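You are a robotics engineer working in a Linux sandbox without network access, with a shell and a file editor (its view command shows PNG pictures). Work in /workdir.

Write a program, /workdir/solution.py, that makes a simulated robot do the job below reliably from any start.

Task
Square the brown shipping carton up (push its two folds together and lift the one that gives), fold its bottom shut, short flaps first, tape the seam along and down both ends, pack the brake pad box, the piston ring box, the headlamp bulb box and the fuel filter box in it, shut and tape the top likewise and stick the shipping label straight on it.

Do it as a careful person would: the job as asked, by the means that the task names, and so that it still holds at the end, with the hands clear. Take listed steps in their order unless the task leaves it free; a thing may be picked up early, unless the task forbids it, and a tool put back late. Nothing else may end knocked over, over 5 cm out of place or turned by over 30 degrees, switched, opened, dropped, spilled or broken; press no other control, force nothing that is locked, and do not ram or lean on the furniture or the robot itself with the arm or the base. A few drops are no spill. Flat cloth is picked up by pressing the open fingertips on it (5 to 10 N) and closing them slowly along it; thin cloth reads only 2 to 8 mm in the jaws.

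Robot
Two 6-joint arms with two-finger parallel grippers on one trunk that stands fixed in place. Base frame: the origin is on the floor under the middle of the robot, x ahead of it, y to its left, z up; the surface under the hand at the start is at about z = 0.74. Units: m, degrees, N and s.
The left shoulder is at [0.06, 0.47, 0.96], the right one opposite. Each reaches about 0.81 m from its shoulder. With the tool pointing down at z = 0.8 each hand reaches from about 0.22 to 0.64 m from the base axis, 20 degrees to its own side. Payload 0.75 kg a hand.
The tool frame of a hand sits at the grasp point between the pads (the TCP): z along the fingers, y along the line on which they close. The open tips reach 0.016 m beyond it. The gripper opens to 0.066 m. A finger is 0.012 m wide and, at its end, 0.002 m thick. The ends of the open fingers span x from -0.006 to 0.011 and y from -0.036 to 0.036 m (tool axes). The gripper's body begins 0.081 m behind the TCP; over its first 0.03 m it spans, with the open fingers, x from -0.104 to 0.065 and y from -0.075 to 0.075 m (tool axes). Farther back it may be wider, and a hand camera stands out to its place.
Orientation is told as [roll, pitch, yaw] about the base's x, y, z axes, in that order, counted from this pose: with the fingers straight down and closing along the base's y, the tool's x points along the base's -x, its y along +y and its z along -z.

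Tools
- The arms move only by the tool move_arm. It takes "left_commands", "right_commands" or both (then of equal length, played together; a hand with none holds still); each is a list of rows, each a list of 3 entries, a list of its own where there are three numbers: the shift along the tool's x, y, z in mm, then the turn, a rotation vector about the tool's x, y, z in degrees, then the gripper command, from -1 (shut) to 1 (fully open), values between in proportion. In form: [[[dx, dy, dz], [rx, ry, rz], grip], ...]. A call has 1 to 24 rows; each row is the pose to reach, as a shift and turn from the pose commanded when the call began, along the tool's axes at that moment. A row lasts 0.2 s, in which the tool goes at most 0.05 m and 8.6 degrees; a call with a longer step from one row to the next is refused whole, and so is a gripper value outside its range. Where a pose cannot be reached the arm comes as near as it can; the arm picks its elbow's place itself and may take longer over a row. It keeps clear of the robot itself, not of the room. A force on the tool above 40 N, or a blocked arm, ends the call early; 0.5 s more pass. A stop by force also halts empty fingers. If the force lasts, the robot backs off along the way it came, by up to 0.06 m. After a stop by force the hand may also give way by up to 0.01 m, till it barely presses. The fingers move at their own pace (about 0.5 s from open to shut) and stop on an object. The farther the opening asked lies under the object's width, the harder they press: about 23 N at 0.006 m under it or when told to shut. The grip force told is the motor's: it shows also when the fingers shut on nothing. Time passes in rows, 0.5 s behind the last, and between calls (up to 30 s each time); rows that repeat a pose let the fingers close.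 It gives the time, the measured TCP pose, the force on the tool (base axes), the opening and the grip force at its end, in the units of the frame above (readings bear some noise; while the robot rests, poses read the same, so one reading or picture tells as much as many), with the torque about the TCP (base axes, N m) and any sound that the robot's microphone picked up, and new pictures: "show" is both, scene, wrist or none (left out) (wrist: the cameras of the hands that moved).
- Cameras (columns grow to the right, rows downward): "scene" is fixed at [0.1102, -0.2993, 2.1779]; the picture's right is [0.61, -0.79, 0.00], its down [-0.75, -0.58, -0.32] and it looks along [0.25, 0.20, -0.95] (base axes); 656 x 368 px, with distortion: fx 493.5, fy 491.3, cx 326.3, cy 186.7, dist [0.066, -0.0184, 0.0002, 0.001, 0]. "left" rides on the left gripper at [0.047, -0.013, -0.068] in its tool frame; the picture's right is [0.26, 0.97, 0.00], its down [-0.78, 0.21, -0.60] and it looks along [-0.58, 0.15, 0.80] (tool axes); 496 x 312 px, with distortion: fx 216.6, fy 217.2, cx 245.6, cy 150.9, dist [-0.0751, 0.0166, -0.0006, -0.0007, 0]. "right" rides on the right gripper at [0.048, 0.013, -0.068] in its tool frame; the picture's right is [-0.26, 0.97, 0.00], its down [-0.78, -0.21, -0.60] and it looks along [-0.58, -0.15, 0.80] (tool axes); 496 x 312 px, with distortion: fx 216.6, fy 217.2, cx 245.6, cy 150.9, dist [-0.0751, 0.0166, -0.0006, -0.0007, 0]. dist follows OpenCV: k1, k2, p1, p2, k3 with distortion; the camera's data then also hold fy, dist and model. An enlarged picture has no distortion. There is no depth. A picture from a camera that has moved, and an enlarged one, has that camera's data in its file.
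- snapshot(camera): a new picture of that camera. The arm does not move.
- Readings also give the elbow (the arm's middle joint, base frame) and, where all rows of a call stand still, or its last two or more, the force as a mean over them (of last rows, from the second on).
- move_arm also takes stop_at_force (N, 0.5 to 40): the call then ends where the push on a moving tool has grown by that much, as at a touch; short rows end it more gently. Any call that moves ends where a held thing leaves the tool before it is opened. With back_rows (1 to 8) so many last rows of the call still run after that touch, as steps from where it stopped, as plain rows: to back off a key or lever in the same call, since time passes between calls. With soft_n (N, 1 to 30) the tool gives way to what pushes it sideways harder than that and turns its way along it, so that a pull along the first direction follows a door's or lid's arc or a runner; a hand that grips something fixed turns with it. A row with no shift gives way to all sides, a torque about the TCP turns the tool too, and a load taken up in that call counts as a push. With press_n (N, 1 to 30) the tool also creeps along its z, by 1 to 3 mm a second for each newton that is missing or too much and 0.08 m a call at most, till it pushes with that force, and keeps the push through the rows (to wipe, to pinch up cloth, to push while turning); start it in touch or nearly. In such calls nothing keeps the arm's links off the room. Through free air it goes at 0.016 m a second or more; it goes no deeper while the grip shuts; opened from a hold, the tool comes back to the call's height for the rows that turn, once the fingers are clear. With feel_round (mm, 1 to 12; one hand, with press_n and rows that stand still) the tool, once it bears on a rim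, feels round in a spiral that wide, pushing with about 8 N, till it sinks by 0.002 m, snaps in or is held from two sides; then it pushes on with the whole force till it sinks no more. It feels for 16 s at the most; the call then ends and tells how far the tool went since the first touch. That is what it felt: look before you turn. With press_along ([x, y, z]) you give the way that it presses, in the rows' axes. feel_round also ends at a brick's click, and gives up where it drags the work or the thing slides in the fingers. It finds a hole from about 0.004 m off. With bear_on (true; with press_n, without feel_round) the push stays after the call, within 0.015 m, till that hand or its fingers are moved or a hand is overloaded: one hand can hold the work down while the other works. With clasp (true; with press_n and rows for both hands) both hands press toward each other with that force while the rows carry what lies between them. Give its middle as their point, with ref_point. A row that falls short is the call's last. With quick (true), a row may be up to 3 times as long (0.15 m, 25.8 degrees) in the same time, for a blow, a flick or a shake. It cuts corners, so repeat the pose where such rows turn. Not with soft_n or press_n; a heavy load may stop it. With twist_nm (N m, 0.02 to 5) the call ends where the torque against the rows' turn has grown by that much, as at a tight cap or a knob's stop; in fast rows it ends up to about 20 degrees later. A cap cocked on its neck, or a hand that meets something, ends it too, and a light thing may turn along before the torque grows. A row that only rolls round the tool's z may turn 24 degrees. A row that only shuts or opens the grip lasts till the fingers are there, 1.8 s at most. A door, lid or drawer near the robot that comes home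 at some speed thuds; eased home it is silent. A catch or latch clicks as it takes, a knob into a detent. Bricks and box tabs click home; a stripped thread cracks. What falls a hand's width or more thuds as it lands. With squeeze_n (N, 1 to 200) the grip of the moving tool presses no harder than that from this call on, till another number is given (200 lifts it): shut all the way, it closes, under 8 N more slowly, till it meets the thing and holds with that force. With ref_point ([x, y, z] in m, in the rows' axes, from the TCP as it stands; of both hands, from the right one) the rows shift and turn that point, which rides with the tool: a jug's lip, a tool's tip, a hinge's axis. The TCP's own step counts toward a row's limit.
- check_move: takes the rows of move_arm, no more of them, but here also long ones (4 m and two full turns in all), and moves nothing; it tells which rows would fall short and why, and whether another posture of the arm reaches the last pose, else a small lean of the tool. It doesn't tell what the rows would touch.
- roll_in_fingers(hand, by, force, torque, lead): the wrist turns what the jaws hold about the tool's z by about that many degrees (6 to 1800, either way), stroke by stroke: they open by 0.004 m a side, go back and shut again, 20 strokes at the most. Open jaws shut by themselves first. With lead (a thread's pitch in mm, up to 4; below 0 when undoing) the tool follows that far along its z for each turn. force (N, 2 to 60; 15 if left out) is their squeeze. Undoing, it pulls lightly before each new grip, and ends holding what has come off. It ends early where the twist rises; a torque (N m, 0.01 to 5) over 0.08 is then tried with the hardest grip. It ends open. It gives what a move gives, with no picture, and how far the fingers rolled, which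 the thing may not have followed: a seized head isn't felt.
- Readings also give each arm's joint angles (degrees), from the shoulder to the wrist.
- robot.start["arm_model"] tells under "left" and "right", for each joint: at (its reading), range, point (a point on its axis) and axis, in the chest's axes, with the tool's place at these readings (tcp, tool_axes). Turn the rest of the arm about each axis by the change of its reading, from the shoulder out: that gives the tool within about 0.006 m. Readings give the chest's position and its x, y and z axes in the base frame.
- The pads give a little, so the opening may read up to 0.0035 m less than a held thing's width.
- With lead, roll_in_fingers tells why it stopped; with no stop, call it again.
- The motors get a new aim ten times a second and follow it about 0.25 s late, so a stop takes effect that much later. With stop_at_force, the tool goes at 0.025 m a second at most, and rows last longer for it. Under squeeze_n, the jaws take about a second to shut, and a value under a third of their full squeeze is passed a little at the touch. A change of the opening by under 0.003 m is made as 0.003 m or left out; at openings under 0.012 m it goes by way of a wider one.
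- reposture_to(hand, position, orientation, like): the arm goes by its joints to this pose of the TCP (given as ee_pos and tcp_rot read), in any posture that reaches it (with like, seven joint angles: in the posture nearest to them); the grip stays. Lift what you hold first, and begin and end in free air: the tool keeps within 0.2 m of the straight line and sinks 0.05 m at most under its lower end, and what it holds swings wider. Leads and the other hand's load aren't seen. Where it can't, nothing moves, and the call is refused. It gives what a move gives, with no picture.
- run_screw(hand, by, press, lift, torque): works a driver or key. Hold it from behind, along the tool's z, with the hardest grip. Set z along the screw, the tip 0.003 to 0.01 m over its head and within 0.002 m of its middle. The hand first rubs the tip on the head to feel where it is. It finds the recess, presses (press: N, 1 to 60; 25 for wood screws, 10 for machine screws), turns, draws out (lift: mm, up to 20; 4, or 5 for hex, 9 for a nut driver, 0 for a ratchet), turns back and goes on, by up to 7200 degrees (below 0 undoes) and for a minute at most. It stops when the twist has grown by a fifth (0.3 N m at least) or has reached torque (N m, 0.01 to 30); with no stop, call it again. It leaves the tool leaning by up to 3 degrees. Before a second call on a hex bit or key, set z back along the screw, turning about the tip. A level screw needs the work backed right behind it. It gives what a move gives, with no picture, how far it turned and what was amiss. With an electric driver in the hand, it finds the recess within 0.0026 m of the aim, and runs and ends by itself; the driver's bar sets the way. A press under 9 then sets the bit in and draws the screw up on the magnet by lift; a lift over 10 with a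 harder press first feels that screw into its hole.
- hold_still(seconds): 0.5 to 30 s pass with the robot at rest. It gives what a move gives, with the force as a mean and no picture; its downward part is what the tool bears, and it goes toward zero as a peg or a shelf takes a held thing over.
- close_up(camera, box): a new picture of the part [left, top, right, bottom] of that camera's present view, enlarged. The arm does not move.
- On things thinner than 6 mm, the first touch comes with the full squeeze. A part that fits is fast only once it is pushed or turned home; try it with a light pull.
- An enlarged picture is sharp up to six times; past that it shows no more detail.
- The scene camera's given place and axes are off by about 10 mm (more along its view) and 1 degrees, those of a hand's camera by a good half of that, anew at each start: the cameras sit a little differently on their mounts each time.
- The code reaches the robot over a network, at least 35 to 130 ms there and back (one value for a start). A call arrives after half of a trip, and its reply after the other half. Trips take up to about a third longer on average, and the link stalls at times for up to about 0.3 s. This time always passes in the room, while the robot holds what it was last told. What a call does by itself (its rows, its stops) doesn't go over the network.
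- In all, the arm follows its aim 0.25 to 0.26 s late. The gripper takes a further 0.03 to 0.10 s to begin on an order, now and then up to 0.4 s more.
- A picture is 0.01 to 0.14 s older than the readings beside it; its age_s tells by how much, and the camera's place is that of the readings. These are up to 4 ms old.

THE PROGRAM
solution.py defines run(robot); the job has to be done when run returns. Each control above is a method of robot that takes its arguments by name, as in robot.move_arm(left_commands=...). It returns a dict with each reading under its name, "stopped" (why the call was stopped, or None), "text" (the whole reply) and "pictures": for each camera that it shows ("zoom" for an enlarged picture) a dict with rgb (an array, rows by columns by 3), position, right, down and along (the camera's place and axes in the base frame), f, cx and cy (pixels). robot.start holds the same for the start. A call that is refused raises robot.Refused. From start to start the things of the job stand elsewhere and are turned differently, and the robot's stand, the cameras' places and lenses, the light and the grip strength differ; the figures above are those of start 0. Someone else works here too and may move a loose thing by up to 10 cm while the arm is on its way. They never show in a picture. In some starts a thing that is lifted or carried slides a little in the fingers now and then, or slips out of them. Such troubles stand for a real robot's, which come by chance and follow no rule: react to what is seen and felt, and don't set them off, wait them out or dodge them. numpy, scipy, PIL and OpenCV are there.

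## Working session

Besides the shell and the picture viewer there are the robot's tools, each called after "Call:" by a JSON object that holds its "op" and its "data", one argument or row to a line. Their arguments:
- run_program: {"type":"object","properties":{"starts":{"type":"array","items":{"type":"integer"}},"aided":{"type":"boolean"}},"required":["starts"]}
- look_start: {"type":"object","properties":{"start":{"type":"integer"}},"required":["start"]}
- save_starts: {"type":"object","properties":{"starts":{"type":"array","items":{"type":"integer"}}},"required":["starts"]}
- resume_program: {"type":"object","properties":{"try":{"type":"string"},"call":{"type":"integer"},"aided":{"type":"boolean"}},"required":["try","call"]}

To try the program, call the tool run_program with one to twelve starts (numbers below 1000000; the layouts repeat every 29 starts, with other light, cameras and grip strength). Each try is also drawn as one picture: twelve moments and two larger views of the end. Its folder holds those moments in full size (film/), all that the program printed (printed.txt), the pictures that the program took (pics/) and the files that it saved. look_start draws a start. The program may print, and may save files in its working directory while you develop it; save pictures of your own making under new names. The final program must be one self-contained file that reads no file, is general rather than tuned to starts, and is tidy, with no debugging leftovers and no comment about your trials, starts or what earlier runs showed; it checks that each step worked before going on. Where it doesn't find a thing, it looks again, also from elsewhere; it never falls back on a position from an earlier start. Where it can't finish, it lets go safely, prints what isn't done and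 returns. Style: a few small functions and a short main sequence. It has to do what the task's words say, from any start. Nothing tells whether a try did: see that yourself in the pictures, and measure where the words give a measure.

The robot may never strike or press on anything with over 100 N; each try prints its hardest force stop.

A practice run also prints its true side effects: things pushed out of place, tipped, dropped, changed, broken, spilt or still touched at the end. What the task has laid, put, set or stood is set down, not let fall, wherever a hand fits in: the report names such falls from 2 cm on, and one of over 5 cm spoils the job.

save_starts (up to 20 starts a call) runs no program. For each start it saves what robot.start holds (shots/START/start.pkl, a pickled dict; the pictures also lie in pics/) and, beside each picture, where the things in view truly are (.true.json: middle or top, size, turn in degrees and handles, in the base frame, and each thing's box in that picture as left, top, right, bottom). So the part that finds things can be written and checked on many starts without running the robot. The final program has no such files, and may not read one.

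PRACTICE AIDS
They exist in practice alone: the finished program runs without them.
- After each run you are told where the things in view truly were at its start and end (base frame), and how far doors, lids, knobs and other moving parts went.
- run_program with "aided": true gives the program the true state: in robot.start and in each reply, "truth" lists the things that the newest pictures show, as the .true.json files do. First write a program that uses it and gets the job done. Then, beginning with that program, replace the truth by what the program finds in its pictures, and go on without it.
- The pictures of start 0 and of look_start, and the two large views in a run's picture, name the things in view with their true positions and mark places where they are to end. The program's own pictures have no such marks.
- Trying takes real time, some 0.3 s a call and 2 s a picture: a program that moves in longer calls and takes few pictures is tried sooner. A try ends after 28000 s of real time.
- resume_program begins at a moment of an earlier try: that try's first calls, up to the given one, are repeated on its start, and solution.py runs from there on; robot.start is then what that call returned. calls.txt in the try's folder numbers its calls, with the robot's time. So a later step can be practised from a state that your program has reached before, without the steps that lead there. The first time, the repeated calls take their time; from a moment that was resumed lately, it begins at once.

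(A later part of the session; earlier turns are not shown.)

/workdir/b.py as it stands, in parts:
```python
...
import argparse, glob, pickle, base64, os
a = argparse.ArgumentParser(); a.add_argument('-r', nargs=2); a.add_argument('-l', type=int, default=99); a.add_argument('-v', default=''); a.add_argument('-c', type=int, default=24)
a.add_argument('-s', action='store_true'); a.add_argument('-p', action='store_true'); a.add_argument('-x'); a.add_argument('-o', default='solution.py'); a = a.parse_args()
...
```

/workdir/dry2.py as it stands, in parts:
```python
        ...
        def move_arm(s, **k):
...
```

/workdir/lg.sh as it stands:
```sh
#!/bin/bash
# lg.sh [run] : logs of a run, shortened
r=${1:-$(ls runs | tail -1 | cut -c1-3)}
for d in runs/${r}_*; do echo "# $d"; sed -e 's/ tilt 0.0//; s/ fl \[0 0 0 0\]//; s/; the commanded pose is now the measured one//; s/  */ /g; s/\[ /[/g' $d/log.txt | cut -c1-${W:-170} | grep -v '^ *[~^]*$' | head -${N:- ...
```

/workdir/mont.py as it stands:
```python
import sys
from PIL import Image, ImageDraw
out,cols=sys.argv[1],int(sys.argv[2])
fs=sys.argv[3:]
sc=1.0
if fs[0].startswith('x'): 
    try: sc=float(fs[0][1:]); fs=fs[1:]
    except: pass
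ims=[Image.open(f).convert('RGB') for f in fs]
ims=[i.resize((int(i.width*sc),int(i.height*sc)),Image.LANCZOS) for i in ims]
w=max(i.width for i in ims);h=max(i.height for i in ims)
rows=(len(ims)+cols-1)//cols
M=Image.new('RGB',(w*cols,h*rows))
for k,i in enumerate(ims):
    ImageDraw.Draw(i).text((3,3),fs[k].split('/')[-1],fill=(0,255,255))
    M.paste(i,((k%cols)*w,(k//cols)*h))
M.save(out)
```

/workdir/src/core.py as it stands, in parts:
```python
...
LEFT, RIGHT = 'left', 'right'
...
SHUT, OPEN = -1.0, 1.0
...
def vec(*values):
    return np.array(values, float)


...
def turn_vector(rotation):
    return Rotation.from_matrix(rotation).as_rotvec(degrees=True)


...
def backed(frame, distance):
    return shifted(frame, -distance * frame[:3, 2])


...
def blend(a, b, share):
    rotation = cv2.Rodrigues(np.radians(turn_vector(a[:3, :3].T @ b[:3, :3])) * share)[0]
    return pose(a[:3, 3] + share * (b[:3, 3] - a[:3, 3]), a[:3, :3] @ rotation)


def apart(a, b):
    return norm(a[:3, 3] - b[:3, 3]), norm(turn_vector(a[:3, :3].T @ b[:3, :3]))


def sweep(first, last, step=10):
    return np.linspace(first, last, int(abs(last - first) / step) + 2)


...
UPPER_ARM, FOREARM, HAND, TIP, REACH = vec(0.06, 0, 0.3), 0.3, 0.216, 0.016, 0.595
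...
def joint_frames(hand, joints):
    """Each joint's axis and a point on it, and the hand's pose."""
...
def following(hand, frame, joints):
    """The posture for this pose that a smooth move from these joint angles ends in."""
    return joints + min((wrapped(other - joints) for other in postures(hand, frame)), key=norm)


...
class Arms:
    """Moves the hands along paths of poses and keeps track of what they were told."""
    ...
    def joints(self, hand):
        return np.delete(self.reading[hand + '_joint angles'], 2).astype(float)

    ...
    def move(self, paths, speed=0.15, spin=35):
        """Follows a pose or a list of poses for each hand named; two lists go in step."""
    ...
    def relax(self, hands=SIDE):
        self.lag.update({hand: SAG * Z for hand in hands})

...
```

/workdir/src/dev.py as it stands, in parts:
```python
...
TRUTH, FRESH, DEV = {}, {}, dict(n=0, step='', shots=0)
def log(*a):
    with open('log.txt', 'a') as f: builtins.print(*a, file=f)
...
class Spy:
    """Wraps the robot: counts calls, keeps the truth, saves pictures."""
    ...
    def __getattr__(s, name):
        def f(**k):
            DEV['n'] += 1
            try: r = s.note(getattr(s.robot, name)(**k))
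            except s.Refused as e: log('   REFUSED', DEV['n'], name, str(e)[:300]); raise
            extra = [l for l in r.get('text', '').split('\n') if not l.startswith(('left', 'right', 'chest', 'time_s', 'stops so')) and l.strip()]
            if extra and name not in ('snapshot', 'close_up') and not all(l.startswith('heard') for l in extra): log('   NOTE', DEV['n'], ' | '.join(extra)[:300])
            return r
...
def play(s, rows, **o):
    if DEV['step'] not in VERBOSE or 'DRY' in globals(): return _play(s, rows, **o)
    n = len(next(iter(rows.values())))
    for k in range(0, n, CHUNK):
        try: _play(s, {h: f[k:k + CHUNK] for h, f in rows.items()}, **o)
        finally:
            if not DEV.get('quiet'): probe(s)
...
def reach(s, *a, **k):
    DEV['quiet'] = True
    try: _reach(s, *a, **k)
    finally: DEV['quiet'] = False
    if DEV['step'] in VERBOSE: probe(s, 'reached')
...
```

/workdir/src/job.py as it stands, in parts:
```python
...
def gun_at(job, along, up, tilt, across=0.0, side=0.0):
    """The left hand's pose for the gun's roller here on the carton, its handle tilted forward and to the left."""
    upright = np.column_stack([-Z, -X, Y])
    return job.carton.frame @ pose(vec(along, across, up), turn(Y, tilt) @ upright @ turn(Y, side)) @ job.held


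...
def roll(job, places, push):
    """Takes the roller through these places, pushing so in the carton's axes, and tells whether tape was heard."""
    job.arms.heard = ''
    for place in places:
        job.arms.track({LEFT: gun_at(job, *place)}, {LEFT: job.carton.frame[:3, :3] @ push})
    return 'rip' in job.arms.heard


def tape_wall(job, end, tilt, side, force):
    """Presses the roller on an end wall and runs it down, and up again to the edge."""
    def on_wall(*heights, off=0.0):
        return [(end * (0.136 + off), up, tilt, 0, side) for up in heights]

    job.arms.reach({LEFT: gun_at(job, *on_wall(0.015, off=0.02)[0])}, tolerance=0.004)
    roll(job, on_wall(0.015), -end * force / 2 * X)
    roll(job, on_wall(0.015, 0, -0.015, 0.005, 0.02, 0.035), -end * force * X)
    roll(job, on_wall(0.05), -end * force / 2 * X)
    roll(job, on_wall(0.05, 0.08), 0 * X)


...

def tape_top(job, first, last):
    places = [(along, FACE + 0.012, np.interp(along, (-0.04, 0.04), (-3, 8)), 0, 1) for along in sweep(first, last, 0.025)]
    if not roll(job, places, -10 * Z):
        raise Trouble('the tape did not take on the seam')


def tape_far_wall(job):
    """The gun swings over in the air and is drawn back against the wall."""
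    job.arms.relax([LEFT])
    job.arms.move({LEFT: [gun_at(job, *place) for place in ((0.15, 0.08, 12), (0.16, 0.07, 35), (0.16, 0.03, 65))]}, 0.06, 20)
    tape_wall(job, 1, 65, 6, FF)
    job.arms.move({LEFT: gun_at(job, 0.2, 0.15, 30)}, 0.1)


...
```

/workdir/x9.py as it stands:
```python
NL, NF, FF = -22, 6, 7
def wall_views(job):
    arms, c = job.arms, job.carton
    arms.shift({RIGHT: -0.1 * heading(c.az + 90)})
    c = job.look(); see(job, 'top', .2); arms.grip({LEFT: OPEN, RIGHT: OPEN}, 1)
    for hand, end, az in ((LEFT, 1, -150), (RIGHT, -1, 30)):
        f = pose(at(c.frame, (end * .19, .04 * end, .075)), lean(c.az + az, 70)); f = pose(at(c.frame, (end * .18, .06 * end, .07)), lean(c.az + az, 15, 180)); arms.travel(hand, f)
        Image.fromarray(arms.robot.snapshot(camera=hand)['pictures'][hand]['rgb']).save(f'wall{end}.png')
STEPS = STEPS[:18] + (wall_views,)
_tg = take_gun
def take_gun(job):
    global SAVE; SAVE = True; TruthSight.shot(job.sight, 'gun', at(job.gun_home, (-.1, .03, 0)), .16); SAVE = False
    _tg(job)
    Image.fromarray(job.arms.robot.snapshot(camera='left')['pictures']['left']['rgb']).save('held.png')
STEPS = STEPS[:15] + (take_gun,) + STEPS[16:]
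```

```bash
cd /workdir; N=200 W=220 ./lg.sh 102 | sed -e 's/ based//' | cut -c1-180; python3 mont.py v/a.png 3 runs/102*/0*.png runs/102*/held.png $(ls runs/102*/wall*.png 2>/dev/null)
```

```text
# runs/102_start17
== 15 take_gun call 576 t=679.3
== 16 tape_seam call 598 t=717.5
 603 reached (0.387,0.024) az 40 sh 92 GUN [-145 0 20] est [-145 -11 20] lean -26 side -4 piv 41 tw 2 F[12 8 4] q[90 49 42 -46 69 40] d[2.2 0.3 -0.8 0.9 0. 2.4] 
 605 GUN [-147 1 14] est [-141 -11 18] lean -22 side -3 piv 41 tw 0 F[-10 -12 9] q[90 46 48 -47 65 43] d[-0.4 -1.1 1.4 0.2 -0. -1.9] 
 607 GUN [-137 2 9] est [-122 -10 22] lean -22 side -3 piv 41 tw -2 F[-8 -11 6] q[90 44 52 -49 64 44] d[-0.7 -0.9 0.9 -0. 0.3 -3.3] 
 609 (0.388,0.024) az 40 sh 92 GUN [-135 2 -1] est [-114 -12 14] lean -20 side -3 piv 40 tw -3 F[-8 -12 11] q[89 43 56 -52 62 47] d[0. -0.1 1.1 0.6 0.3 -2.7] snap, rip
 611 (0.388,0.025) az 40 sh 92 GUN [-136 -1 -9] est [-114 -14 5] lean -18 side -2 piv 40 tw -3 F[-5 -10 19] q[89 42 60 -54 60 52] d[0.5 1.1 1.7 1.1 0.2 -3.2] 
 613 (0.388,0.025) az 39 sh 92 GUN [-137 2 -13] est [-111 -8 1] lean -17 side -2 piv 40 tw -4 F[-4 -12 12] q[89 41 62 -54 60 53] d[1.2 0.3 1.3 1. 0.9 -4.5] rip
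 615 (0.388,0.026) az 39 sh 92 GUN [-137 8 -16] est [-106 3 1] lean -15 side -2 piv 41 tw -5 F[-1 -12 4] q[89 40 62 -53 61 53] d[1.7 -0.8 0.5 0.8 0.9 -6.2] 
 617 GUN [-135 -9 0] est [-107 12 18] lean -19 side 4 piv 50 tw -5 F[3 1 -4] q[89 40 59 -50 64 46] d[0.7 -1.4 -0.7 -0.5 0.7 -3.5] rip
 619 GUN [-138 -1 33] est [-130 13 41] lean -24 side 2 piv 48 tw -0 F[5 5 -4] q[91 41 52 -46 68 40] d[-0. -0.9 -1. -0.5 0.1 -0.2] snap, rip
 621 GUN [-161 -1 31] est [-155 12 37] lean -22 side 2 piv 48 tw 0 F[9 10 -6] q[91 43 47 -44 69 40] d[0. -0.5 -1.9 -0.3 0.3 -0.2] 
 623 GUN [-156 -12 68] est [-148 1 74] lean -21 side 2 piv 48 tw 0 F[9 12 -8] q[90 45 37 -41 74 33] d[-0. -0.4 -2.2 -0.2 0.6 -0.5] 
 NOTE 624 heard: snap, rip | stopped in row 4 (left hand): the force on the tool passed its limit at 40 N (the readings are from after the stop)
 625 (0.388,0.027) az 39 sh 92 GUN [-137 -1 8] est [-130 12 14] lean -20 side -3 piv 48 tw 0 F[5 6 -6] q[87 44 47 -38 68 36] d[0. -0.1 0.1 -0.1 -0. 0.2] snap, rip
ion.py", line 240, in play
 self.call('move_arm', rows, **commands, **options)
 File "solution.py", line 228, in call
 raise Trouble(self.reading['stopped'])
<run_path>.Trouble: stopped in row 4 (left hand): the force on the tool passed its limit at 40 N (the readings are from after the stop)
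== end call 625 t 734.8
```

View /workdir/v/a.png

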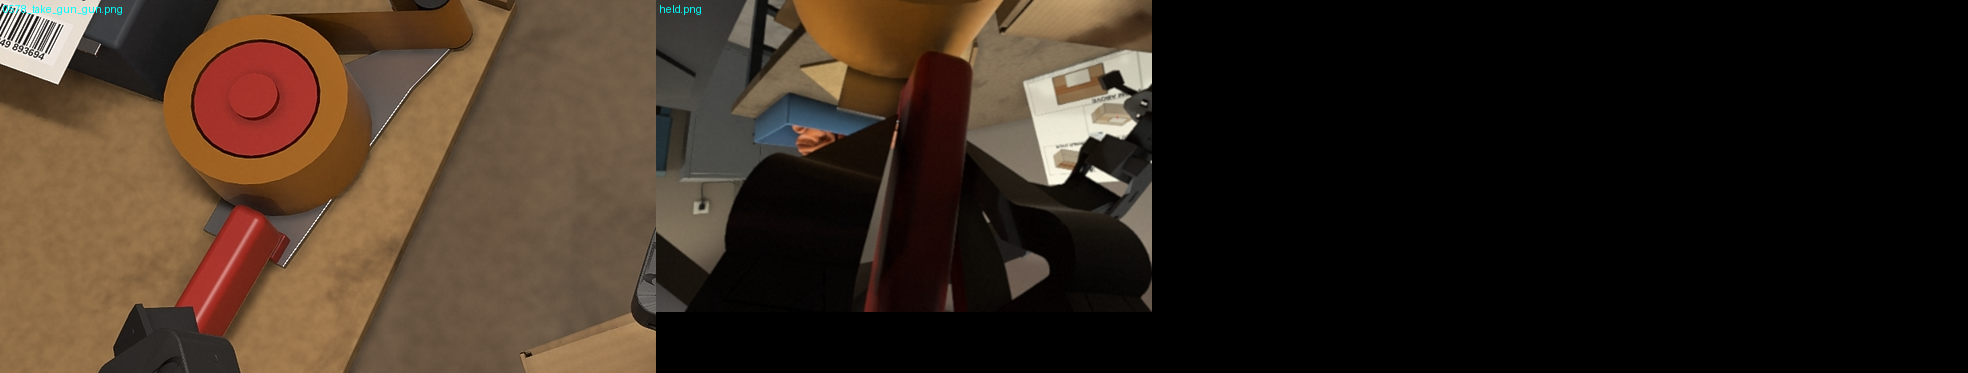

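```bash
cd /workdir; python3 - <<'E'
s=open('/workdir/src/job.py').read()
a=s.index('def tape_wall('); b=s.index('def tape_top')
s=s[:a]+'''def tape_wall(job, end, tilt, side, force, lowest):
    """Presses the roller on an end wall and runs it up over the edge."""
    def on_wall(*heights, off=0.0):
        return [(end * (0.136 + off), up, tilt, 0, side) for up in heights]

    job.arms.reach({LEFT: gun_at(job, *on_wall(lowest, off=0.02)[0])}, tolerance=0.004)
    roll(job, on_wall(lowest), -end * force / 2 * X)
    roll(job, on_wall(*sweep(lowest, 0.07, 0.018)), -end * force * X)


def tape_near_wall(job):
    tape_wall(job, -1, NL, 0, NF, 0.008)
    job.arms.relax([LEFT])
    job.arms.move({LEFT: [gun_at(job, -0.1, 0.088, -15), gun_at(job, -0.115, 0.08, -5)]}, 0.04, 15)


'''+s[b:]
s=s.replace("tape_wall(job, 1, 65, 6, FF)\n    job.arms.move({LEFT: gun_at(job, 0.2, 0.15, 30)}, 0.1)","tape_wall(job, 1, 65, 6, FF, -0.012)\n    job.arms.relax([LEFT])\n    job.arms.move({LEFT: [gun_at(job, 0.11, 0.11, 60), gun_at(job, 0.19, 0.15, 30)]}, 0.1)")
open('/workdir/src/job.py','w').write(s)
E
sed -i '/^_tg = take_gun/,$d; s/^NL, NF, FF = .*/NL, NF, FF = -20, 6.5, 7/' x9.py
./b.py -r 102 16 -v tape_seam -x x9.py
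```

```text
resume 102_start17 call 598
```

Call:
{"op": "resume_program", "data": {
  "try": "102_start17",
  "call": 598,
  "aided": true
}}

```text
start 17: the program ran to its end; ended at 793 s after 88 calls; force stops 1, the hardest at 47 N; side effects: tape gun is still touched; picture: runs/103_start17/film.png
truly, at the start (base frame, m): brake pad box middle [0.406, -0.43, 0.764], turned 56.0 degrees; brown shipping carton inside top [0.426, 0.155, 0.828], turned -94.0 degrees; piston ring box middle [0.492, -0.48, 0.76], turned 63.0 degrees; headlamp bulb box middle [0.481, -0.3, 0.769], turned 61.0 degrees; fuel filter box middle [0.568, -0.35, 0.768], turned 58.0 degrees; shipping label middle [0.539, 0.524, 0.824], turned -90.0 degrees; brown shipping carton back bottom flap middle [0.364, -0.011, 0.752], turned to 0.0 degrees (shut 90.0, open 0.0); brown shipping carton front bottom flap middle [0.377, 0.159, 0.742], turned to 0.0 degrees (shut 90.0, open 0.0); brown shipping carton left bottom flap middle [0.383, 0.193, 0.749], turned to 0.0 degrees (shut 90.0, open 0.0); brown shipping carton back wall middle [0.458, -0.018, 0.752], turned to 178.0 degrees (shut 90.0, open 0.0); brown shipping carton left wall middle [0.473, 0.187, 0.749], turned to 2.0 degrees (shut 90.0, open 0.0); brown shipping carton back top flap middle [0.551, -0.024, 0.752], turned to 0.0 degrees (shut 90.0, open 0.0); spares board middle [0.492, -0.381, 0.75], turned -30.0 degrees; brown shipping carton left top flap middle [0.562, 0.18, 0.749], turned to 0.0 degrees (shut 90.0, open 0.0); brown shipping carton front top flap middle [0.564, 0.145, 0.742], turned to 0.0 degrees (shut 90.0, open 0.0)
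truly, at the end (base frame, m): brown shipping carton middle [0.429, -0.051, 0.792], turned -137.0 degrees; shipping label middle [0.539, 0.524, 0.824], turned -90.0 degrees; red tape gun middle [0.478, 0.383, 0.779], turned -2.0 degrees; tape board middle [0.479, 0.442, 0.75], turned -90.0 degrees; brown shipping carton front top flap middle [0.4, -0.019, 0.843], turned to 90.3 degrees (shut 90.0, open 0.0); brown shipping carton right top flap middle [0.309, -0.042, 0.839], turned to 90.0 degrees (shut 90.0, open 0.0); brown shipping carton back top flap middle [0.336, 0.041, 0.843], turned to 90.1 degrees (shut 90.0, open 0.0); brown shipping carton left top flap middle [0.427, 0.063, 0.839], turned to 90.0 degrees (shut 90.0, open 0.0); brown shipping carton right wall middle [0.278, -0.072, 0.792], turned to 87.7 degrees (shut 90.0, open 0.0); label feeder middle [0.565, 0.524, 0.786], turned -90.0 degrees; brown shipping carton back wall middle [0.306, 0.072, 0.792], turned to 92.3 degrees (shut 90.0, open 0.0); spares board middle [0.492, -0.381, 0.75], turned -30.0 degrees
truly, parts that move: brown shipping carton back bottom flap turns from 90 (shut) to 0 (open) degrees: 0 at the start, 0 to 0 on the way, 0 at the end; brown shipping carton front bottom flap turns from 90 (shut) to 0 (open) degrees: 0 at the start, 0 to 0 on the way, 0 at the end; brown shipping carton left bottom flap turns from 90 (shut) to 0 (open) degrees: 0 at the start, 0 to 0 on the way, 0 at the end; brown shipping carton back wall turns from 90 (shut) to 0 (open) degrees: 178 at the start, 91.9 to 178 on the way, 92.3 at the end; brown shipping carton left wall turns from 90 (shut) to 0 (open) degrees: 2 at the start, 2 to 2 on the way, 2 at the end; brown shipping carton back top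 flap turns from 90 (shut) to 0 (open) degrees: 0 at the start, 0 to 90.3 on the way, 90.1 at the end; brown shipping carton left top flap turns from 90 (shut) to 0 (open) degrees: 0 at the start, 0 to 91.8 on the way, 90 at the end; brown shipping carton front top flap turns from 90 (shut) to 0 (open) degrees: 0 at the start, 0 to 90.4 on the way, 90.3 at the end
```

```bash
cd /workdir; N=200 W=220 ./lg.sh 103 | sed -e 's/ based//' | cut -c1-180; python3 mont.py v/a.png 3 runs/103*/0*.png $(ls runs/103*/wall*.png 2>/dev/null)
```

```text
# runs/103_start17
== 16 tape_seam call 599 t=717.7
 604 reached (0.387,0.024) az 40 sh 92 GUN [-148 0 13] est [-146 -10 15] lean -22 side -3 piv 42 tw 1 F[10 6 7] q[89 45 49 -46 64 43] d[2. 0.4 -0.8 1.1 0.3 2.2] 
 606 GUN [-147 1 7] est [-138 -11 13] lean -19 side -3 piv 41 tw -0 F[-9 -11 10] q[89 42 54 -47 62 46] d[-0.3 -0.9 1.3 0.2 0.1 -2.2] 
 608 GUN [-136 2 -2] est [-115 -8 11] lean -18 side -3 piv 41 tw -3 F[-8 -9 4] q[88 42 57 -49 61 46] d[-0.5 -1.1 1. -0.5 0.2 -3.4] rip, snap, rip
 610 GUN [-135 1 -3] est [-112 -3 11] lean -18 side -2 piv 43 tw -4 F[-10 -14 -1] q[88 41 57 -49 62 46] d[-0.3 -2.3 0.8 -0.4 0.8 -4.5] 
 612 GUN [-135 5 4] est [-111 9 20] lean -18 side -1 piv 45 tw -4 F[-5 -5 -8] q[88 41 56 -47 64 43] d[-0.5 -2.8 -1. -0.9 0.8 -5. ] snap, rip
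 614 GUN [-136 -2 43] est [-111 3 60] lean -20 side -1 piv 46 tw -4 F[3 6 -8] q[89 41 49 -45 69 35] d[-1. -1.5 -1.6 -1. 0.6 -2. ] 
 616 GUN [-100 -13 75] est [-94 -5 82] lean -27 side 1 piv 47 tw 1 F[9 11 -7] q[87 42 45 -45 71 32] d[0.1 -1. -1.4 -0.6 0.1 -0.6] 
 618 (0.388,0.024) az 40 sh 92 GUN [-114 -7 64] est [-108 3 65] lean -6 side 1 piv 48 tw 1 F[-6 -11 2] q[78 26 65 -27 54 34] d[-0. -2.4 0.2 0.4 -0.6 1.2] 
 620 (0.387,0.024) az 40 sh 92 GUN [-112 -6 65] est [-121 6 59] lean -6 side 3 piv 48 tw 4 F[-5 -7 16] q[77 22 72 -25 47 36] d[-0.6 0.4 1.2 1.2 0.4 3.9] rip
 622 GUN [-88 3 64] est [-100 5 57] lean -6 side -0 piv 45 tw 4 F[-4 -6 16] q[74 20 75 -23 45 34] d[-0.8 0.5 1.2 0.8 0.3 1.9] rip
 624 GUN [-61 2 64] est [-70 2 57] lean -5 side -1 piv 45 tw 4 F[-4 -5 16] q[70 18 78 -20 43 30] d[-0.8 0.6 1. 0.6 0.3 1.8] 
 626 (0.388,0.024) az 40 sh 92 GUN [-36 -1 64] est [-44 0 57] lean -5 side -1 piv 45 tw 4 F[-4 -4 15] q[67 17 79 -16 42 25] d[-0.8 0.1 1.6 0.3 -0.3 2. ] rip
 628 (0.387,0.024) az 40 sh 92 GUN [-36 0 63] est [-44 -1 57] lean -4 side -1 piv 44 tw 3 F[-4 -4 15] q[67 17 79 -16 42 25] d[-0.8 0.2 1.6 0.2 -0.2 2.2] 
 630 GUN [-36 0 63] est [-44 -1 57] lean -4 side -1 piv 44 tw 3 F[-4 -5 14] q[67 17 79 -16 42 25] d[-0.8 0.2 1.5 0.2 -0.1 2.2] 
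 632 GUN [-36 0 63] est [-44 0 57] lean -4 side -1 piv 44 tw 3 F[-3 -3 15] q[67 17 79 -16 42 25] d[-0.8 0.2 1.5 0.2 -0.1 2.2] 
 636 reached (0.387,0.025) az 40 sh 92 GUN [-34 0 64] est [-44 0 57] lean -5 side -1 piv 44 tw 4 F[-4 -3 14] q[67 17 79 -16 42 25] d[-0.8 0.3 1.4 0.2 -0. 2.3] 
 638 (0.388,0.024) az 40 sh 92 GUN [-35 0 64] est [-44 0 57] lean -5 side -1 piv 45 tw 4 F[-3 -4 14] q[66 17 79 -16 42 25] d[-0.7 0.3 1.3 0.2 -0. 2.3] 
 640 GUN [-35 0 64] est [-44 0 57] lean -5 side -1 piv 45 tw 4 F[-3 0 13] q[66 17 79 -16 42 25] d[-0.9 0.3 1.3 0.3 -0.1 2.1] 
 642 (0.388,0.025) az 40 sh 92 GUN [-9 -3 64] est [-17 -2 56] lean -2 side -1 piv 45 tw 4 F[-4 -5 14] q[61 15 81 -9 40 17] d[-0.9 0.3 1.1 0.5 0.2 1.2] rip
 644 (0.388,0.024) az 40 sh 92 GUN [15 0 64] est [8 0 56] lean 1 side -1 piv 45 tw 4 F[-2 -5 14] q[56 14 82 0 39 9] d[-0.7 0.1 1.4 0.8 -0.1 0.3] rip
 646 (0.388,0.025) az 40 sh 92 GUN [19 -3 63] est [25 -2 55] lean 8 side -1 piv 45 tw 1 F[-2 -4 12] q[51 14 83 9 38 0] d[-0.8 0.3 0.9 0.1 0.6 -0.2] 
 648 GUN [36 -1 64] est [45 0 54] lean 11 side -1 piv 45 tw 0 F[-1 -4 11] q[47 14 84 16 39 -6] d[-0.8 0.4 0.4 -0.1 0.7 -0.9] rip
 650 GUN [53 0 64] est [63 3 53] lean 12 side -1 piv 45 tw 0 F[-3 5 8] q[44 14 84 19 40 -10] d[-0.9 0.8 -0.1 -0.4 0.7 -1.7] rip
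 652 GUN [76 1 64] est [86 1 53] lean 12 side -2 piv 44 tw 0 F[-3 5 9] q[41 15 82 22 42 -14] d[-0.9 0.8 -0.4 -0.5 0.8 -1.8] rip
 654 (0.388,0.025) az 40 sh 92 fl [91 92 90 90] GUN [98 -2 64] est [110 -1 52] lean 12 side -1 piv 45 tw -0 F[-3 5 9] q[38 16 80 24 43 -18] d[-0.9 0.7 -0.3 -0.5 0.8 -1.8] rip
 656 GUN [120 -2 64] est [132 0 52] lean 12 side -1 piv 45 tw -0 F[-3 4 9] q[35 18 79 26 45 -22] d[-0.8 0.7 -0.2 -0.7 0.6 -1.6] rip
 658 (0.388,0.025) az 40 sh 92 fl [90 92 90 90] GUN [168 4 40] est [160 7 14] lean 65 side 1 piv 46 tw 0 F[-11 11 -3] q[5 62 38 73 84 -26] d[-0.1 -1.1 -0.3 1.9 0. 1.2] 
 663 reached GUN [158 -1 -32] est [148 5 -58] lean 68 side 5 piv 46 tw 0 F[-4 3 -3] q[5 64 50 77 78 -36] d[0.1 -6.5 -0.7 1.9 0. 2.7] 
 665 (0.386,0.024) az 40 sh 92 fl [90 92 90 90] GUN [137 1 -41] est [125 8 -65] lean 70 side 4 piv 46 tw 0 F[12 -9 -9] q[6 62 58 79 76 -38] d[1.7 -8. -0.3 1.9 0.4 3.7] rip
 667 (0.371,0.014) az 43 sh 92 fl [90 92 90 90] GUN [138 -13 -33] est [122 -6 -50] lean 70 side -0 piv 46 tw 2 F[2 2 -7] q[8 62 57 79 76 -34] d[1.6 -7.4 -1.9 1.6 0.7 4.7] 
 669 (0.370,0.013) az 43 sh 92 fl [90 92 90 90] GUN [138 -17 -20] est [122 -11 -37] lean 71 side -0 piv 46 tw 2 F[3 -1 -10] q[8 62 55 79 77 -32] d[1.5 -8. -2.1 1.3 0.8 4.6] 
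 671 (0.368,0.011) az 43 sh 92 fl [90 92 90 90] GUN [138 -18 -3] est [122 -12 -20] lean 71 side -1 piv 45 tw 2 F[3 0 -9] q[8 60 54 78 77 -29] d[1.1 -8.1 -2. 1.2 0.8 4.2] 
 673 GUN [138 -17 14] est [122 -13 -3] lean 71 side -1 piv 45 tw 2 F[4 -3 -10] q[8 59 54 78 78 -27] d[0.9 -8.1 -1.9 1.4 0.7 4. ] 
 675 (0.368,0.011) az 43 sh 92 GUN [138 -18 31] est [122 -13 14] lean 71 side -1 piv 45 tw 2 F[2 -1 -9] q[9 57 54 78 78 -26] d[0.7 -8. -2.1 1.6 0.6 4. ] 
 677 GUN [137 -18 48] est [123 -13 30] lean 72 side -1 piv 46 tw 2 F[2 -2 -9] q[8 56 53 77 79 -24] d[0.6 -8.1 -2.2 1.4 0.5 4.3] 
 679 GUN [210 1 84] est [206 3 67] lean 33 side -7 piv 45 tw 2 F[1 -4 -7] q[15 40 44 47 78 -22] d[-0.2 -5.2 -7.1 -0.2 2.1 4.2] snap
 681 GUN [121 168 78] est [128 173 67] lean 12 side -5 piv 46 tw 1 F[2 -6 -2] q[30 -12 112 32 50 -29] d[1.4 -5.8 -2.4 -3.2 0.3 4.4] 
 683 GUN [122 168 78] est [128 174 66] lean 12 side -5 piv 46 tw 2 F[2 -6 -3] q[30 -13 112 32 50 -29] d[1.4 -5.7 -2.6 -3.2 0.3 4.4] 
== 17 put_gun_back call 683 t=781.4
 NOTE 686 stopped in row 12 (left hand): the force on the tool passed its limit at 47 N (the readings are from after the stop)
on.py", line 240, in play
 self.call('move_arm', rows, **commands, **options)
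 File "solution.py", line 228, in call
 raise Trouble(self.reading['stopped'])
<run_path>.Trouble: stopped in row 12 (left hand): the force on the tool passed its limit at 47 N (the readings are from after the stop)
== end call 686 t 792.6Traceback (most recent call last):
  File "/workdir/mont.py", line 9, in <module>
    ims=[Image.open(f).convert('RGB') for f in fs]
         ~~~~~~~~~~^^^
    fp = builtins.open(filename, "rb")
FileNotFoundError: [Errno 2] No such file or directory: 'runs/103*/0*.png'
```

```bash
cd /workdir; python3 - <<'E'
s=open('/workdir/src/dev.py').read()
s=s.replace("not l.startswith(('left', 'right', 'chest', 'time_s', 'stops so'))","not l.startswith(('left_', 'right_', 'chest', 'time_s', 'stops so'))")
open('/workdir/src/dev.py','w').write(s)
E
grep -n "NOTE" runs/*/log.txt | sed -e 's/.*NOTE [0-9]*//' | sed -e 's/[0-9.]\+/#/g' | sort | uniq -c | sort -rn | head -20 | cut -c1-260; cat runs/103*/printed.txt | head; sed -n '655,665p' runs/103*/calls.txt
cat > x10.py <<'E'
def run(robot):
    r = robot.move_arm(left_commands=[[[0,0,0],[0,0,0],-1]]); log(r['text']); log([k for k in r])
E

```

```text
     50  heard: rip
     33  stopped in row # (left hand): the force on the tool passed its limit at # N (the readings are from after the stop); the commanded pose is now the measured one
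     19  stops so far: #, the hardest at # N
     15  heard: snap
     10  stopped in row # (right hand): the force on the tool passed its limit at # N (the readings are from after the stop); the commanded pose is now the measured one
     10  stopped in row # (right hand): the arm was blocked (hand on something outside); the commanded pose is now the measured one
      6  heard: rip, rip
      4  stopped in row # (right hand): the arm was blocked; the commanded pose is now the measured one
      3  stops so far: #, the hardest at # N | stopped in row # (right hand): the force on the tool passed its limit at # N (the readings are from after the stop); the commanded pose is now the measured one
      3  stopped in row # (left hand): the arm was blocked (hand on something outside); the commanded pose is now the measured one
      2  the left wrist leant on something, up to # N
      2  stopped in row # (right hand): the held thing left the tool; the commanded pose is now the measured one
      2  stopped in row # (left hand): the arm was blocked; the commanded pose is now the measured one
      1  stops so far: # | stopped in row # (left hand): the arm was blocked (hand on something outside); the commanded pose is now the measured one
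      1  heard: snap, rip | stopped in row # (left hand): the force on the tool passed its limit at # N (the readings are from after the stop); the commanded pose is now the measured one
      1  heard: snap, rip
      1  heard: rip, snap
655 757.2 s move_arm
656 757.3 s snapshot
657 762.5 s move_arm
658 762.6 s snapshot
659 763.8 s move_arm
660 765.2 s move_arm
661 766.0 s move_arm
662 766.8 s move_arm
663 766.9 s snapshot
664 768.1 s move_arm
665 768.3 s snapshot
```

```bash
cd /workdir; cat > x10.py <<'E'
_call = Arms.call
def call(s, name, hands, **k):
    _call(s, name, hands, **k)
    if DEV['n'] in range(655, 666): log('CALL', DEV['n'], (following(LEFT, s.aim[LEFT], s.joints(LEFT))).round(1), s.joints(LEFT), s.lag[LEFT], [k for k in s.reading if 'left' not in k and 'right' not in k])
Arms.call = call
E
cat x9.py x10.py > x11.py; ./b.py -r 102 16 -l 16 -v tape_seam -x x11.py
```

```text
resume 102_start17 call 598
```

Call:
{"op": "resume_program", "data": {
  "try": "102_start17",
  "call": 598,
  "aided": true
}}

```text
start 17: the program ran to its end; ended at 782 s after 85 calls; force stops 0; side effects: tape gun is still touched; picture: runs/104_start17/film.png
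truly, at the start (base frame, m): brake pad box middle [0.406, -0.43, 0.764], turned 56.0 degrees; brown shipping carton inside top [0.426, 0.155, 0.828], turned -94.0 degrees; piston ring box middle [0.492, -0.48, 0.76], turned 63.0 degrees; headlamp bulb box middle [0.481, -0.3, 0.769], turned 61.0 degrees; fuel filter box middle [0.568, -0.35, 0.768], turned 58.0 degrees; shipping label middle [0.539, 0.524, 0.824], turned -90.0 degrees; brown shipping carton back bottom flap middle [0.364, -0.011, 0.752], turned to 0.0 degrees (shut 90.0, open 0.0); brown shipping carton front bottom flap middle [0.377, 0.159, 0.742], turned to 0.0 degrees (shut 90.0, open 0.0); brown shipping carton left bottom flap middle [0.383, 0.193, 0.749], turned to 0.0 degrees (shut 90.0, open 0.0); brown shipping carton back wall middle [0.458, -0.018, 0.752], turned to 178.0 degrees (shut 90.0, open 0.0); brown shipping carton left wall middle [0.473, 0.187, 0.749], turned to 2.0 degrees (shut 90.0, open 0.0); brown shipping carton back top flap middle [0.551, -0.024, 0.752], turned to 0.0 degrees (shut 90.0, open 0.0); spares board middle [0.492, -0.381, 0.75], turned -30.0 degrees; brown shipping carton left top flap middle [0.562, 0.18, 0.749], turned to 0.0 degrees (shut 90.0, open 0.0); brown shipping carton front top flap middle [0.564, 0.145, 0.742], turned to 0.0 degrees (shut 90.0, open 0.0)
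truly, at the end (base frame, m): brown shipping carton middle [0.43, -0.051, 0.792], turned -137.0 degrees; shipping label middle [0.539, 0.524, 0.824], turned -90.0 degrees; red tape gun middle [0.334, 0.196, 1.019], turned -159.0 degrees; brown shipping carton front top flap middle [0.401, -0.019, 0.843], turned to 90.3 degrees (shut 90.0, open 0.0); brown shipping carton right top flap middle [0.31, -0.042, 0.839], turned to 90.0 degrees (shut 90.0, open 0.0); brown shipping carton back top flap middle [0.337, 0.04, 0.843], turned to 90.1 degrees (shut 90.0, open 0.0); brown shipping carton left top flap middle [0.427, 0.063, 0.839], turned to 90.5 degrees (shut 90.0, open 0.0); brown shipping carton right wall middle [0.279, -0.072, 0.792], turned to 87.7 degrees (shut 90.0, open 0.0); brown shipping carton back wall middle [0.307, 0.072, 0.792], turned to 92.3 degrees (shut 90.0, open 0.0); spares board middle [0.492, -0.381, 0.75], turned -30.0 degrees; tape board middle [0.479, 0.442, 0.75], turned -90.0 degrees
truly, parts that move: brown shipping carton back bottom flap turns from 90 (shut) to 0 (open) degrees: 0 at the start, 0 to 0 on the way, 0 at the end; brown shipping carton front bottom flap turns from 90 (shut) to 0 (open) degrees: 0 at the start, 0 to 0 on the way, 0 at the end; brown shipping carton left bottom flap turns from 90 (shut) to 0 (open) degrees: 0 at the start, 0 to 0 on the way, 0 at the end; brown shipping carton back wall turns from 90 (shut) to 0 (open) degrees: 178 at the start, 92.1 to 178 on the way, 92.3 at the end; brown shipping carton left wall turns from 90 (shut) to 0 (open) degrees: 2 at the start, 2 to 2 on the way, 2 at the end; brown shipping carton back top flap turns from 90 (shut) to 0 (open) degrees: 0 at the start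, 0 to 90.3 on the way, 90.1 at the end; brown shipping carton left top flap turns from 90 (shut) to 0 (open) degrees: 0 at the start, 0 to 91.7 on the way, 90.5 at the end; brown shipping carton front top flap turns from 90 (shut) to 0 (open) degrees: 0 at the start, 0 to 90.4 on the way, 90.3 at the end
```

```bash
cd /workdir; grep -E "CALL|NOTE" runs/104*/log.txt | cut -c1-300
```

```text
   NOTE 600 left joints allow a turn about the tool's z of: [220.0, -130.0]
   NOTE 601 left joints allow a turn about the tool's z of: [220.0, -130.0]
   NOTE 602 left joints allow a turn about the tool's z of: [220.0, -130.0]
   NOTE 603 left joints allow a turn about the tool's z of: [220.0, -130.0]
   NOTE 605 left joints allow a turn about the tool's z of: [210.0, -130.0]
   NOTE 607 left joints allow a turn about the tool's z of: [210.0, -130.0] | heard: rip, snap, rip
   NOTE 609 left joints allow a turn about the tool's z of: [210.0, -130.0]
   NOTE 611 left joints allow a turn about the tool's z of: [210.0, -130.0] | heard: snap, rip
   NOTE 613 left joints allow a turn about the tool's z of: [200.0, -140.0]
   NOTE 615 left joints allow a turn about the tool's z of: [200.0, -140.0]
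   NOTE 617 left joints allow a turn about the tool's z of: [210.0, -140.0]
   NOTE 619 left joints allow a turn about the tool's z of: [210.0, -130.0] | heard: rip
   NOTE 621 left joints allow a turn about the tool's z of: [210.0, -140.0] | heard: rip
   NOTE 623 left joints allow a turn about the tool's z of: [200.0, -140.0]
   NOTE 625 left joints allow a turn about the tool's z of: [200.0, -140.0] | heard: rip
   NOTE 627 right joints allow a turn about the tool's z of: [60.0, -280.0]
   NOTE 629 right joints allow a turn about the tool's z of: [60.0, -280.0]
   NOTE 631 right joints allow a turn about the tool's z of: [60.0, -280.0]
   NOTE 633 right joints allow a turn about the tool's z of: [90.0, -260.0]
   NOTE 634 right joints allow a turn about the tool's z of: [80.0, -260.0]
   NOTE 635 right joints allow a turn about the tool's z of: [80.0, -260.0]
   NOTE 637 right joints allow a turn about the tool's z of: [90.0, -250.0]
   NOTE 639 left joints allow a turn about the tool's z of: [200.0, -150.0]
   NOTE 641 left joints allow a turn about the tool's z of: [190.0, -150.0] | heard: rip
   NOTE 643 left joints allow a turn about the tool's z of: [180.0, -160.0] | heard: rip
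   NOTE 645 left joints allow a turn about the tool's z of: [170.0, -170.0]
   NOTE 647 left joints allow a turn about the tool's z of: [160.0, -180.0] | heard: rip
   NOTE 649 left joints allow a turn about the tool's z of: [160.0, -180.0] | heard: rip
   NOTE 651 left joints allow a turn about the tool's z of: [160.0, -190.0] | heard: rip
   NOTE 653 left joints allow a turn about the tool's z of: [150.0, -190.0] | heard: rip
   NOTE 655 left joints allow a turn about the tool's z of: [150.0, -190.0] | heard: rip
CALL 655 [ 34.   18.1  78.4  25.5  45.9 -23. ] [ 34.9  17.5  78.6  26.3  45.1 -21.1] [0.02  0.001 0.006] ['stopped', 'text', 'time_s', 'chest position', 'chest axes', 'heard', 'truth', 'pictures']
   NOTE 657 left joints allow a turn about the tool's z of: [150.0, -200.0]
CALL 657 [  4.8  60.5  37.7  74.8  84.4 -24.4] [  4.9  61.9  37.6  72.9  84.5 -25.6] [0.    0.    0.006] ['stopped', 'text', 'time_s', 'chest position', 'chest axes', 'truth', 'pictures']
   NOTE 659 left joints allow a turn about the tool's z of: [130.0, -210.0]
CALL 659 [  3.8  55.1  58.2  79.8  77.9 -39.9] [  3.8  61.9  57.8  78.3  78.  -40.6] [0.    0.    0.006] ['stopped', 'text', 'time_s', 'chest position', 'chest axes', 'truth', 'pictures']
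   NOTE 660 left joints allow a turn about the tool's z of: [140.0, -210.0] | heard: snap
CALL 660 [  4.3  57.3  50.   78.8  78.6 -33.8] [  4.2  64.1  50.   76.9  78.3 -36.1] [ 0.015 -0.006  0.025] ['stopped', 'text', 'time_s', 'chest position', 'chest axes', 'heard', 'truth', 'pictures']
   NOTE 661 left joints allow a turn about the tool's z of: [140.0, -210.0]
CALL 661 [  4.7  57.4  49.9  78.8  78.3 -33.6] [  4.6  64.1  49.8  76.9  78.4 -35.9] [ 0.015 -0.01   0.025] ['stopped', 'text', 'time_s', 'chest position', 'chest axes', 'truth', 'pictures']
   NOTE 662 left joints allow a turn about the tool's z of: [140.0, -210.0]
CALL 662 [  4.8  57.4  49.8  78.9  78.2 -33.6] [  4.6  64.1  49.8  76.9  78.3 -35.9] [ 0.015 -0.011  0.025] ['stopped', 'text', 'time_s', 'chest position', 'chest axes', 'truth', 'pictures']
   NOTE 664 left joints allow a turn about the tool's z of: [140.0, -210.0] | heard: rip
CALL 664 [  7.6  53.9  57.3  80.5  76.7 -34.6] [  5.8  62.2  57.3  78.7  76.5 -38.1] [ 0.015 -0.011  0.025] ['stopped', 'text', 'time_s', 'chest position', 'chest axes', 'heard', 'truth', 'pictures']
   NOTE 666 left joints allow a turn about the tool's z of: [140.0, -200.0]
   NOTE 668 left joints allow a turn about the tool's z of: [140.0, -200.0]
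   NOTE 670 left joints allow a turn about the tool's z of: [140.0, -200.0]
   NOTE 672 left joints allow a turn about the tool's z of: [150.0, -200.0]
   NOTE 674 left joints allow a turn about the tool's z of: [150.0, -190.0]
   NOTE 676 left joints allow a turn about the tool's z of: [150.0, -190.0]
   NOTE 678 left joints allow a turn about the tool's z of: [150.0, -190.0] | heard: snap
   NOTE 680 left joints allow a turn about the tool's z of: [140.0, -200.0]
   NOTE 682 right joints allow a turn about the tool's z of: [80.0, -270.0]
```

```bash
cd /workdir; cat > x10.py <<'E'
def run(robot):
    robot = Spy(robot); arms = Arms(robot); arms.grips[LEFT] = SHUT; arms.grips[RIGHT] = SHUT
    a = joint_frames(LEFT, vec(4.8,60.5,37.7,74.8,84.4,-24.4))[2]; b = joint_frames(LEFT, vec(3.8,55.1,58.2,79.8,77.9,-39.9))[2]
    arms.aim[LEFT] = a; log(arms.joints(LEFT), apart(a, b), b[:3,3]-a[:3,3]); log(robot.start['arm_model']['left'] if 'arm_model' in robot.start else '')
    st = inv(backed(a, TIP)) @ backed(b, TIP)
    log(robot.check_move(left_commands=[[(1000*st[:3,3]).tolist(), turn_vector(st[:3,:3]).tolist(), -1]])['text'])
    for u in (.2,.4,.6,.8,1,1,0,0):
        arms.play({LEFT: [blend(arms.aim[LEFT], blend(a, b, u), s) for s in (.25,.5,.75,1)]}); log(u, following(LEFT, arms.aim[LEFT], arms.joints(LEFT)).round(1), arms.joints(LEFT), arms.reading['left_ft_force'])
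    log(arms.reading['text'])
E
sed -i "s/'stops so'))/'stops so', 'left joints allow', 'right joints allow'))/" src/dev.py; ./b.py -x x10.py
```

```text
(no output)
```

Call:
{"op": "resume_program", "data": {
  "try": "104_start17",
  "call": 658,
  "aided": true
}}

```text
start 17: the program crashed; ended at 764 s after 2 calls; force stops 0; side effects: spares carton front top is still touched; tape gun is still touched; picture: runs/105_start17/film.png
truly, at the start (base frame, m): brake pad box middle [0.406, -0.43, 0.764], turned 56.0 degrees; brown shipping carton inside top [0.426, 0.155, 0.828], turned -94.0 degrees; piston ring box middle [0.492, -0.48, 0.76], turned 63.0 degrees; headlamp bulb box middle [0.481, -0.3, 0.769], turned 61.0 degrees; fuel filter box middle [0.568, -0.35, 0.768], turned 58.0 degrees; shipping label middle [0.539, 0.524, 0.824], turned -90.0 degrees; brown shipping carton back bottom flap middle [0.364, -0.011, 0.752], turned to 0.0 degrees (shut 90.0, open 0.0); brown shipping carton front bottom flap middle [0.377, 0.159, 0.742], turned to 0.0 degrees (shut 90.0, open 0.0); brown shipping carton left bottom flap middle [0.383, 0.193, 0.749], turned to 0.0 degrees (shut 90.0, open 0.0); brown shipping carton back wall middle [0.458, -0.018, 0.752], turned to 178.0 degrees (shut 90.0, open 0.0); brown shipping carton left wall middle [0.473, 0.187, 0.749], turned to 2.0 degrees (shut 90.0, open 0.0); brown shipping carton back top flap middle [0.551, -0.024, 0.752], turned to 0.0 degrees (shut 90.0, open 0.0); spares board middle [0.492, -0.381, 0.75], turned -30.0 degrees; brown shipping carton left top flap middle [0.562, 0.18, 0.749], turned to 0.0 degrees (shut 90.0, open 0.0); brown shipping carton front top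 flap middle [0.564, 0.145, 0.742], turned to 0.0 degrees (shut 90.0, open 0.0)
truly, at the end (base frame, m): brown shipping carton middle [0.446, -0.039, 0.792], turned -140.0 degrees; shipping label middle [0.539, 0.524, 0.824], turned -90.0 degrees; brown shipping carton front top flap middle [0.419, -0.006, 0.843], turned to 90.3 degrees (shut 90.0, open 0.0); brown shipping carton right top flap middle [0.327, -0.024, 0.839], turned to 90.5 degrees (shut 90.0, open 0.0); red tape gun middle [0.591, 0.204, 0.916], turned -138.0 degrees; brown shipping carton right wall middle [0.294, -0.053, 0.792], turned to 87.7 degrees (shut 90.0, open 0.0); brown shipping carton back top flap middle [0.358, 0.057, 0.843], turned to 90.2 degrees (shut 90.0, open 0.0); brown shipping carton left top flap middle [0.45, 0.074, 0.838], turned to 91.7 degrees (shut 90.0, open 0.0); brown shipping carton back wall middle [0.33, 0.09, 0.792], turned to 92.3 degrees (shut 90.0, open 0.0); carton leaflet middle [0.814, 0.058, 0.873], turned -87.0 degrees; tape board middle [0.479, 0.442, 0.75], turned -90.0 degrees; label feeder middle [0.565, 0.524, 0.786], turned -90.0 degrees; spares board middle [0.492, -0.381, 0.75], turned -30.0 degrees
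truly, parts that move: brown shipping carton back bottom flap turns from 90 (shut) to 0 (open) degrees: 0 at the start, 0 to 0 on the way, 0 at the end; brown shipping carton front bottom flap turns from 90 (shut) to 0 (open) degrees: 0 at the start, 0 to 0 on the way, 0 at the end; brown shipping carton left bottom flap turns from 90 (shut) to 0 (open) degrees: 0 at the start, 0 to 0 on the way, 0 at the end; brown shipping carton back wall turns from 90 (shut) to 0 (open) degrees: 178 at the start, 92.1 to 178 on the way, 92.3 at the end; brown shipping carton left wall turns from 90 (shut) to 0 (open) degrees: 2 at the start, 2 to 2 on the way, 2 at the end; brown shipping carton back top flap turns from 90 (shut) to 0 (open) degrees: 0 at the start, 0 to 90.3 on the way, 90.2 at the end; brown shipping carton left top flap turns from 90 (shut) to 0 (open) degrees: 0 at the start, 0 to 91.7 on the way, 91.7 at the end; brown shipping carton front top flap turns from 90 (shut) to 0 (open) degrees: 0 at the start, 0 to 90.4 on the way, 90.3 at the end
Traceback (most recent call last):
  File "solution.py", line 1189, in run
    arms.play({LEFT: [blend(arms.aim[LEFT], blend(a, b, u), s) for s in (.25,.5,.75,1)]}); log(u, following(LEFT, arms.aim[LEFT], arms.joints(LEFT)).round(1), arms.joints(LEFT), arms.reading['left_ft_force'])
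    ~~~~~~~~~^^^^^^^^^^^^^^^^^^^^^^^^^^^^^^^^^^^^^^^^^^^^^^^^^^^^^^^^^^^^^^^^^^^^^^^^^^^^
  File "solution.py", line 1150, in play
    if not DEV.get('quiet'): probe(s)
                             ~~~~~^^^
  File "solution.py", line 1123, in probe
    job = DEV['job']
          ~~~^^^^^^^
KeyError: 'job'
```

```bash
cd /workdir; cat runs/105*/log.txt | cut -c1-900
```

```text
[  4.9  61.9  37.5  73.   84.5 -25.5] (np.float64(0.045775904865365744), np.float64(4.980105549804865)) [-0.013  0.011 -0.042]
{'at': [60.66, 17.31, 0.0, 65.98, 0.16, 97.68, 60.41], 'range': [[-175.0, 175.0], [-104.0, 70.0], [0.0, 0.0], [2.0, 178.0], [-175.0, 175.0], [-105.0, 126.0], [-175.0, 175.0]], 'point': [[0.06, 0.47, -0.048], [0.06, 0.47, 0.0], [0.06, 0.47, 0.0], [0.1316, 0.3426, 0.2687], [0.2289, 0.1695, 0.2921], [0.2776, 0.0829, 0.3038], [0.2765, 0.0843, 0.199]], 'axis': [[0.0, 0.0, -1.0], [0.8717, 0.49, 0.0], [0.0, 0.0, 0.0], [0.8717, 0.49, 0.0], [-0.4866, 0.8658, -0.1169], [0.8719, 0.4897, -0.0028], [0.0107, -0.0133, 0.9999]], 'slides': [False, False, False, False, False, False, False], 'tcp': [0.2755, 0.0856, 0.104], 'tool_axes': [[-0.9999, 0.0038, 0.0099], [0.004, 0.9999, 0.0133], [-0.0099, 0.0133, -0.9999]]}
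   NOTE 1 every row is in reach
every row is in reach
```

```bash
cd /workdir; ./b.py -v none -x x10.py; sed -i "s/a.add_argument('-v', default='')/a.add_argument('-v', default='none')/" b.py
```

```text
(no output)
```

Call:
{"op": "resume_program", "data": {
  "try": "104_start17",
  "call": 658,
  "aided": true
}}

```text
start 17: the program ran to its end; ended at 774 s after 9 calls; force stops 0; side effects: spares carton front top is still touched; tape gun is still touched; picture: runs/106_start17/film.png
truly, at the start (base frame, m): brake pad box middle [0.406, -0.43, 0.764], turned 56.0 degrees; brown shipping carton inside top [0.426, 0.155, 0.828], turned -94.0 degrees; piston ring box middle [0.492, -0.48, 0.76], turned 63.0 degrees; headlamp bulb box middle [0.481, -0.3, 0.769], turned 61.0 degrees; fuel filter box middle [0.568, -0.35, 0.768], turned 58.0 degrees; shipping label middle [0.539, 0.524, 0.824], turned -90.0 degrees; brown shipping carton back bottom flap middle [0.364, -0.011, 0.752], turned to 0.0 degrees (shut 90.0, open 0.0); brown shipping carton front bottom flap middle [0.377, 0.159, 0.742], turned to 0.0 degrees (shut 90.0, open 0.0); brown shipping carton left bottom flap middle [0.383, 0.193, 0.749], turned to 0.0 degrees (shut 90.0, open 0.0); brown shipping carton back wall middle [0.458, -0.018, 0.752], turned to 178.0 degrees (shut 90.0, open 0.0); brown shipping carton left wall middle [0.473, 0.187, 0.749], turned to 2.0 degrees (shut 90.0, open 0.0); brown shipping carton back top flap middle [0.551, -0.024, 0.752], turned to 0.0 degrees (shut 90.0, open 0.0); spares board middle [0.492, -0.381, 0.75], turned -30.0 degrees; brown shipping carton left top flap middle [0.562, 0.18, 0.749], turned to 0.0 degrees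 (shut 90.0, open 0.0); brown shipping carton front top flap middle [0.564, 0.145, 0.742], turned to 0.0 degrees (shut 90.0, open 0.0)
truly, at the end (base frame, m): brown shipping carton middle [0.446, -0.039, 0.792], turned -140.0 degrees; shipping label middle [0.539, 0.524, 0.824], turned -90.0 degrees; brown shipping carton front top flap middle [0.419, -0.006, 0.843], turned to 90.3 degrees (shut 90.0, open 0.0); brown shipping carton right top flap middle [0.327, -0.024, 0.839], turned to 90.5 degrees (shut 90.0, open 0.0); red tape gun middle [0.596, 0.204, 0.939], turned -137.0 degrees; brown shipping carton right wall middle [0.295, -0.052, 0.792], turned to 87.7 degrees (shut 90.0, open 0.0); brown shipping carton back top flap middle [0.358, 0.057, 0.843], turned to 90.1 degrees (shut 90.0, open 0.0); brown shipping carton left top flap middle [0.45, 0.075, 0.838], turned to 91.7 degrees (shut 90.0, open 0.0); brown shipping carton back wall middle [0.33, 0.09, 0.792], turned to 92.3 degrees (shut 90.0, open 0.0); carton leaflet middle [0.814, 0.058, 0.873], turned -87.0 degrees; tape board middle [0.479, 0.442, 0.75], turned -90.0 degrees; label feeder middle [0.565, 0.524, 0.786], turned -90.0 degrees; spares board middle [0.492, -0.381, 0.75], turned -30.0 degrees
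truly, parts that move: brown shipping carton back bottom flap turns from 90 (shut) to 0 (open) degrees: 0 at the start, 0 to 0 on the way, 0 at the end; brown shipping carton front bottom flap turns from 90 (shut) to 0 (open) degrees: 0 at the start, 0 to 0 on the way, 0 at the end; brown shipping carton left bottom flap turns from 90 (shut) to 0 (open) degrees: 0 at the start, 0 to 0 on the way, 0 at the end; brown shipping carton back wall turns from 90 (shut) to 0 (open) degrees: 178 at the start, 92.3 to 178 on the way, 92.3 at the end; brown shipping carton left wall turns from 90 (shut) to 0 (open) degrees: 2 at the start, 2 to 2 on the way, 2 at the end; brown shipping carton back top flap turns from 90 (shut) to 0 (open) degrees: 0 at the start, 0 to 90.2 on the way, 90.1 at the end; brown shipping carton left top flap turns from 90 (shut) to 0 (open) degrees: 0 at the start, 0 to 91.7 on the way, 91.7 at the end; brown shipping carton front top flap turns from 90 (shut) to 0 (open) degrees: 0 at the start, 0 to 90.3 on the way, 90.3 at the end
```

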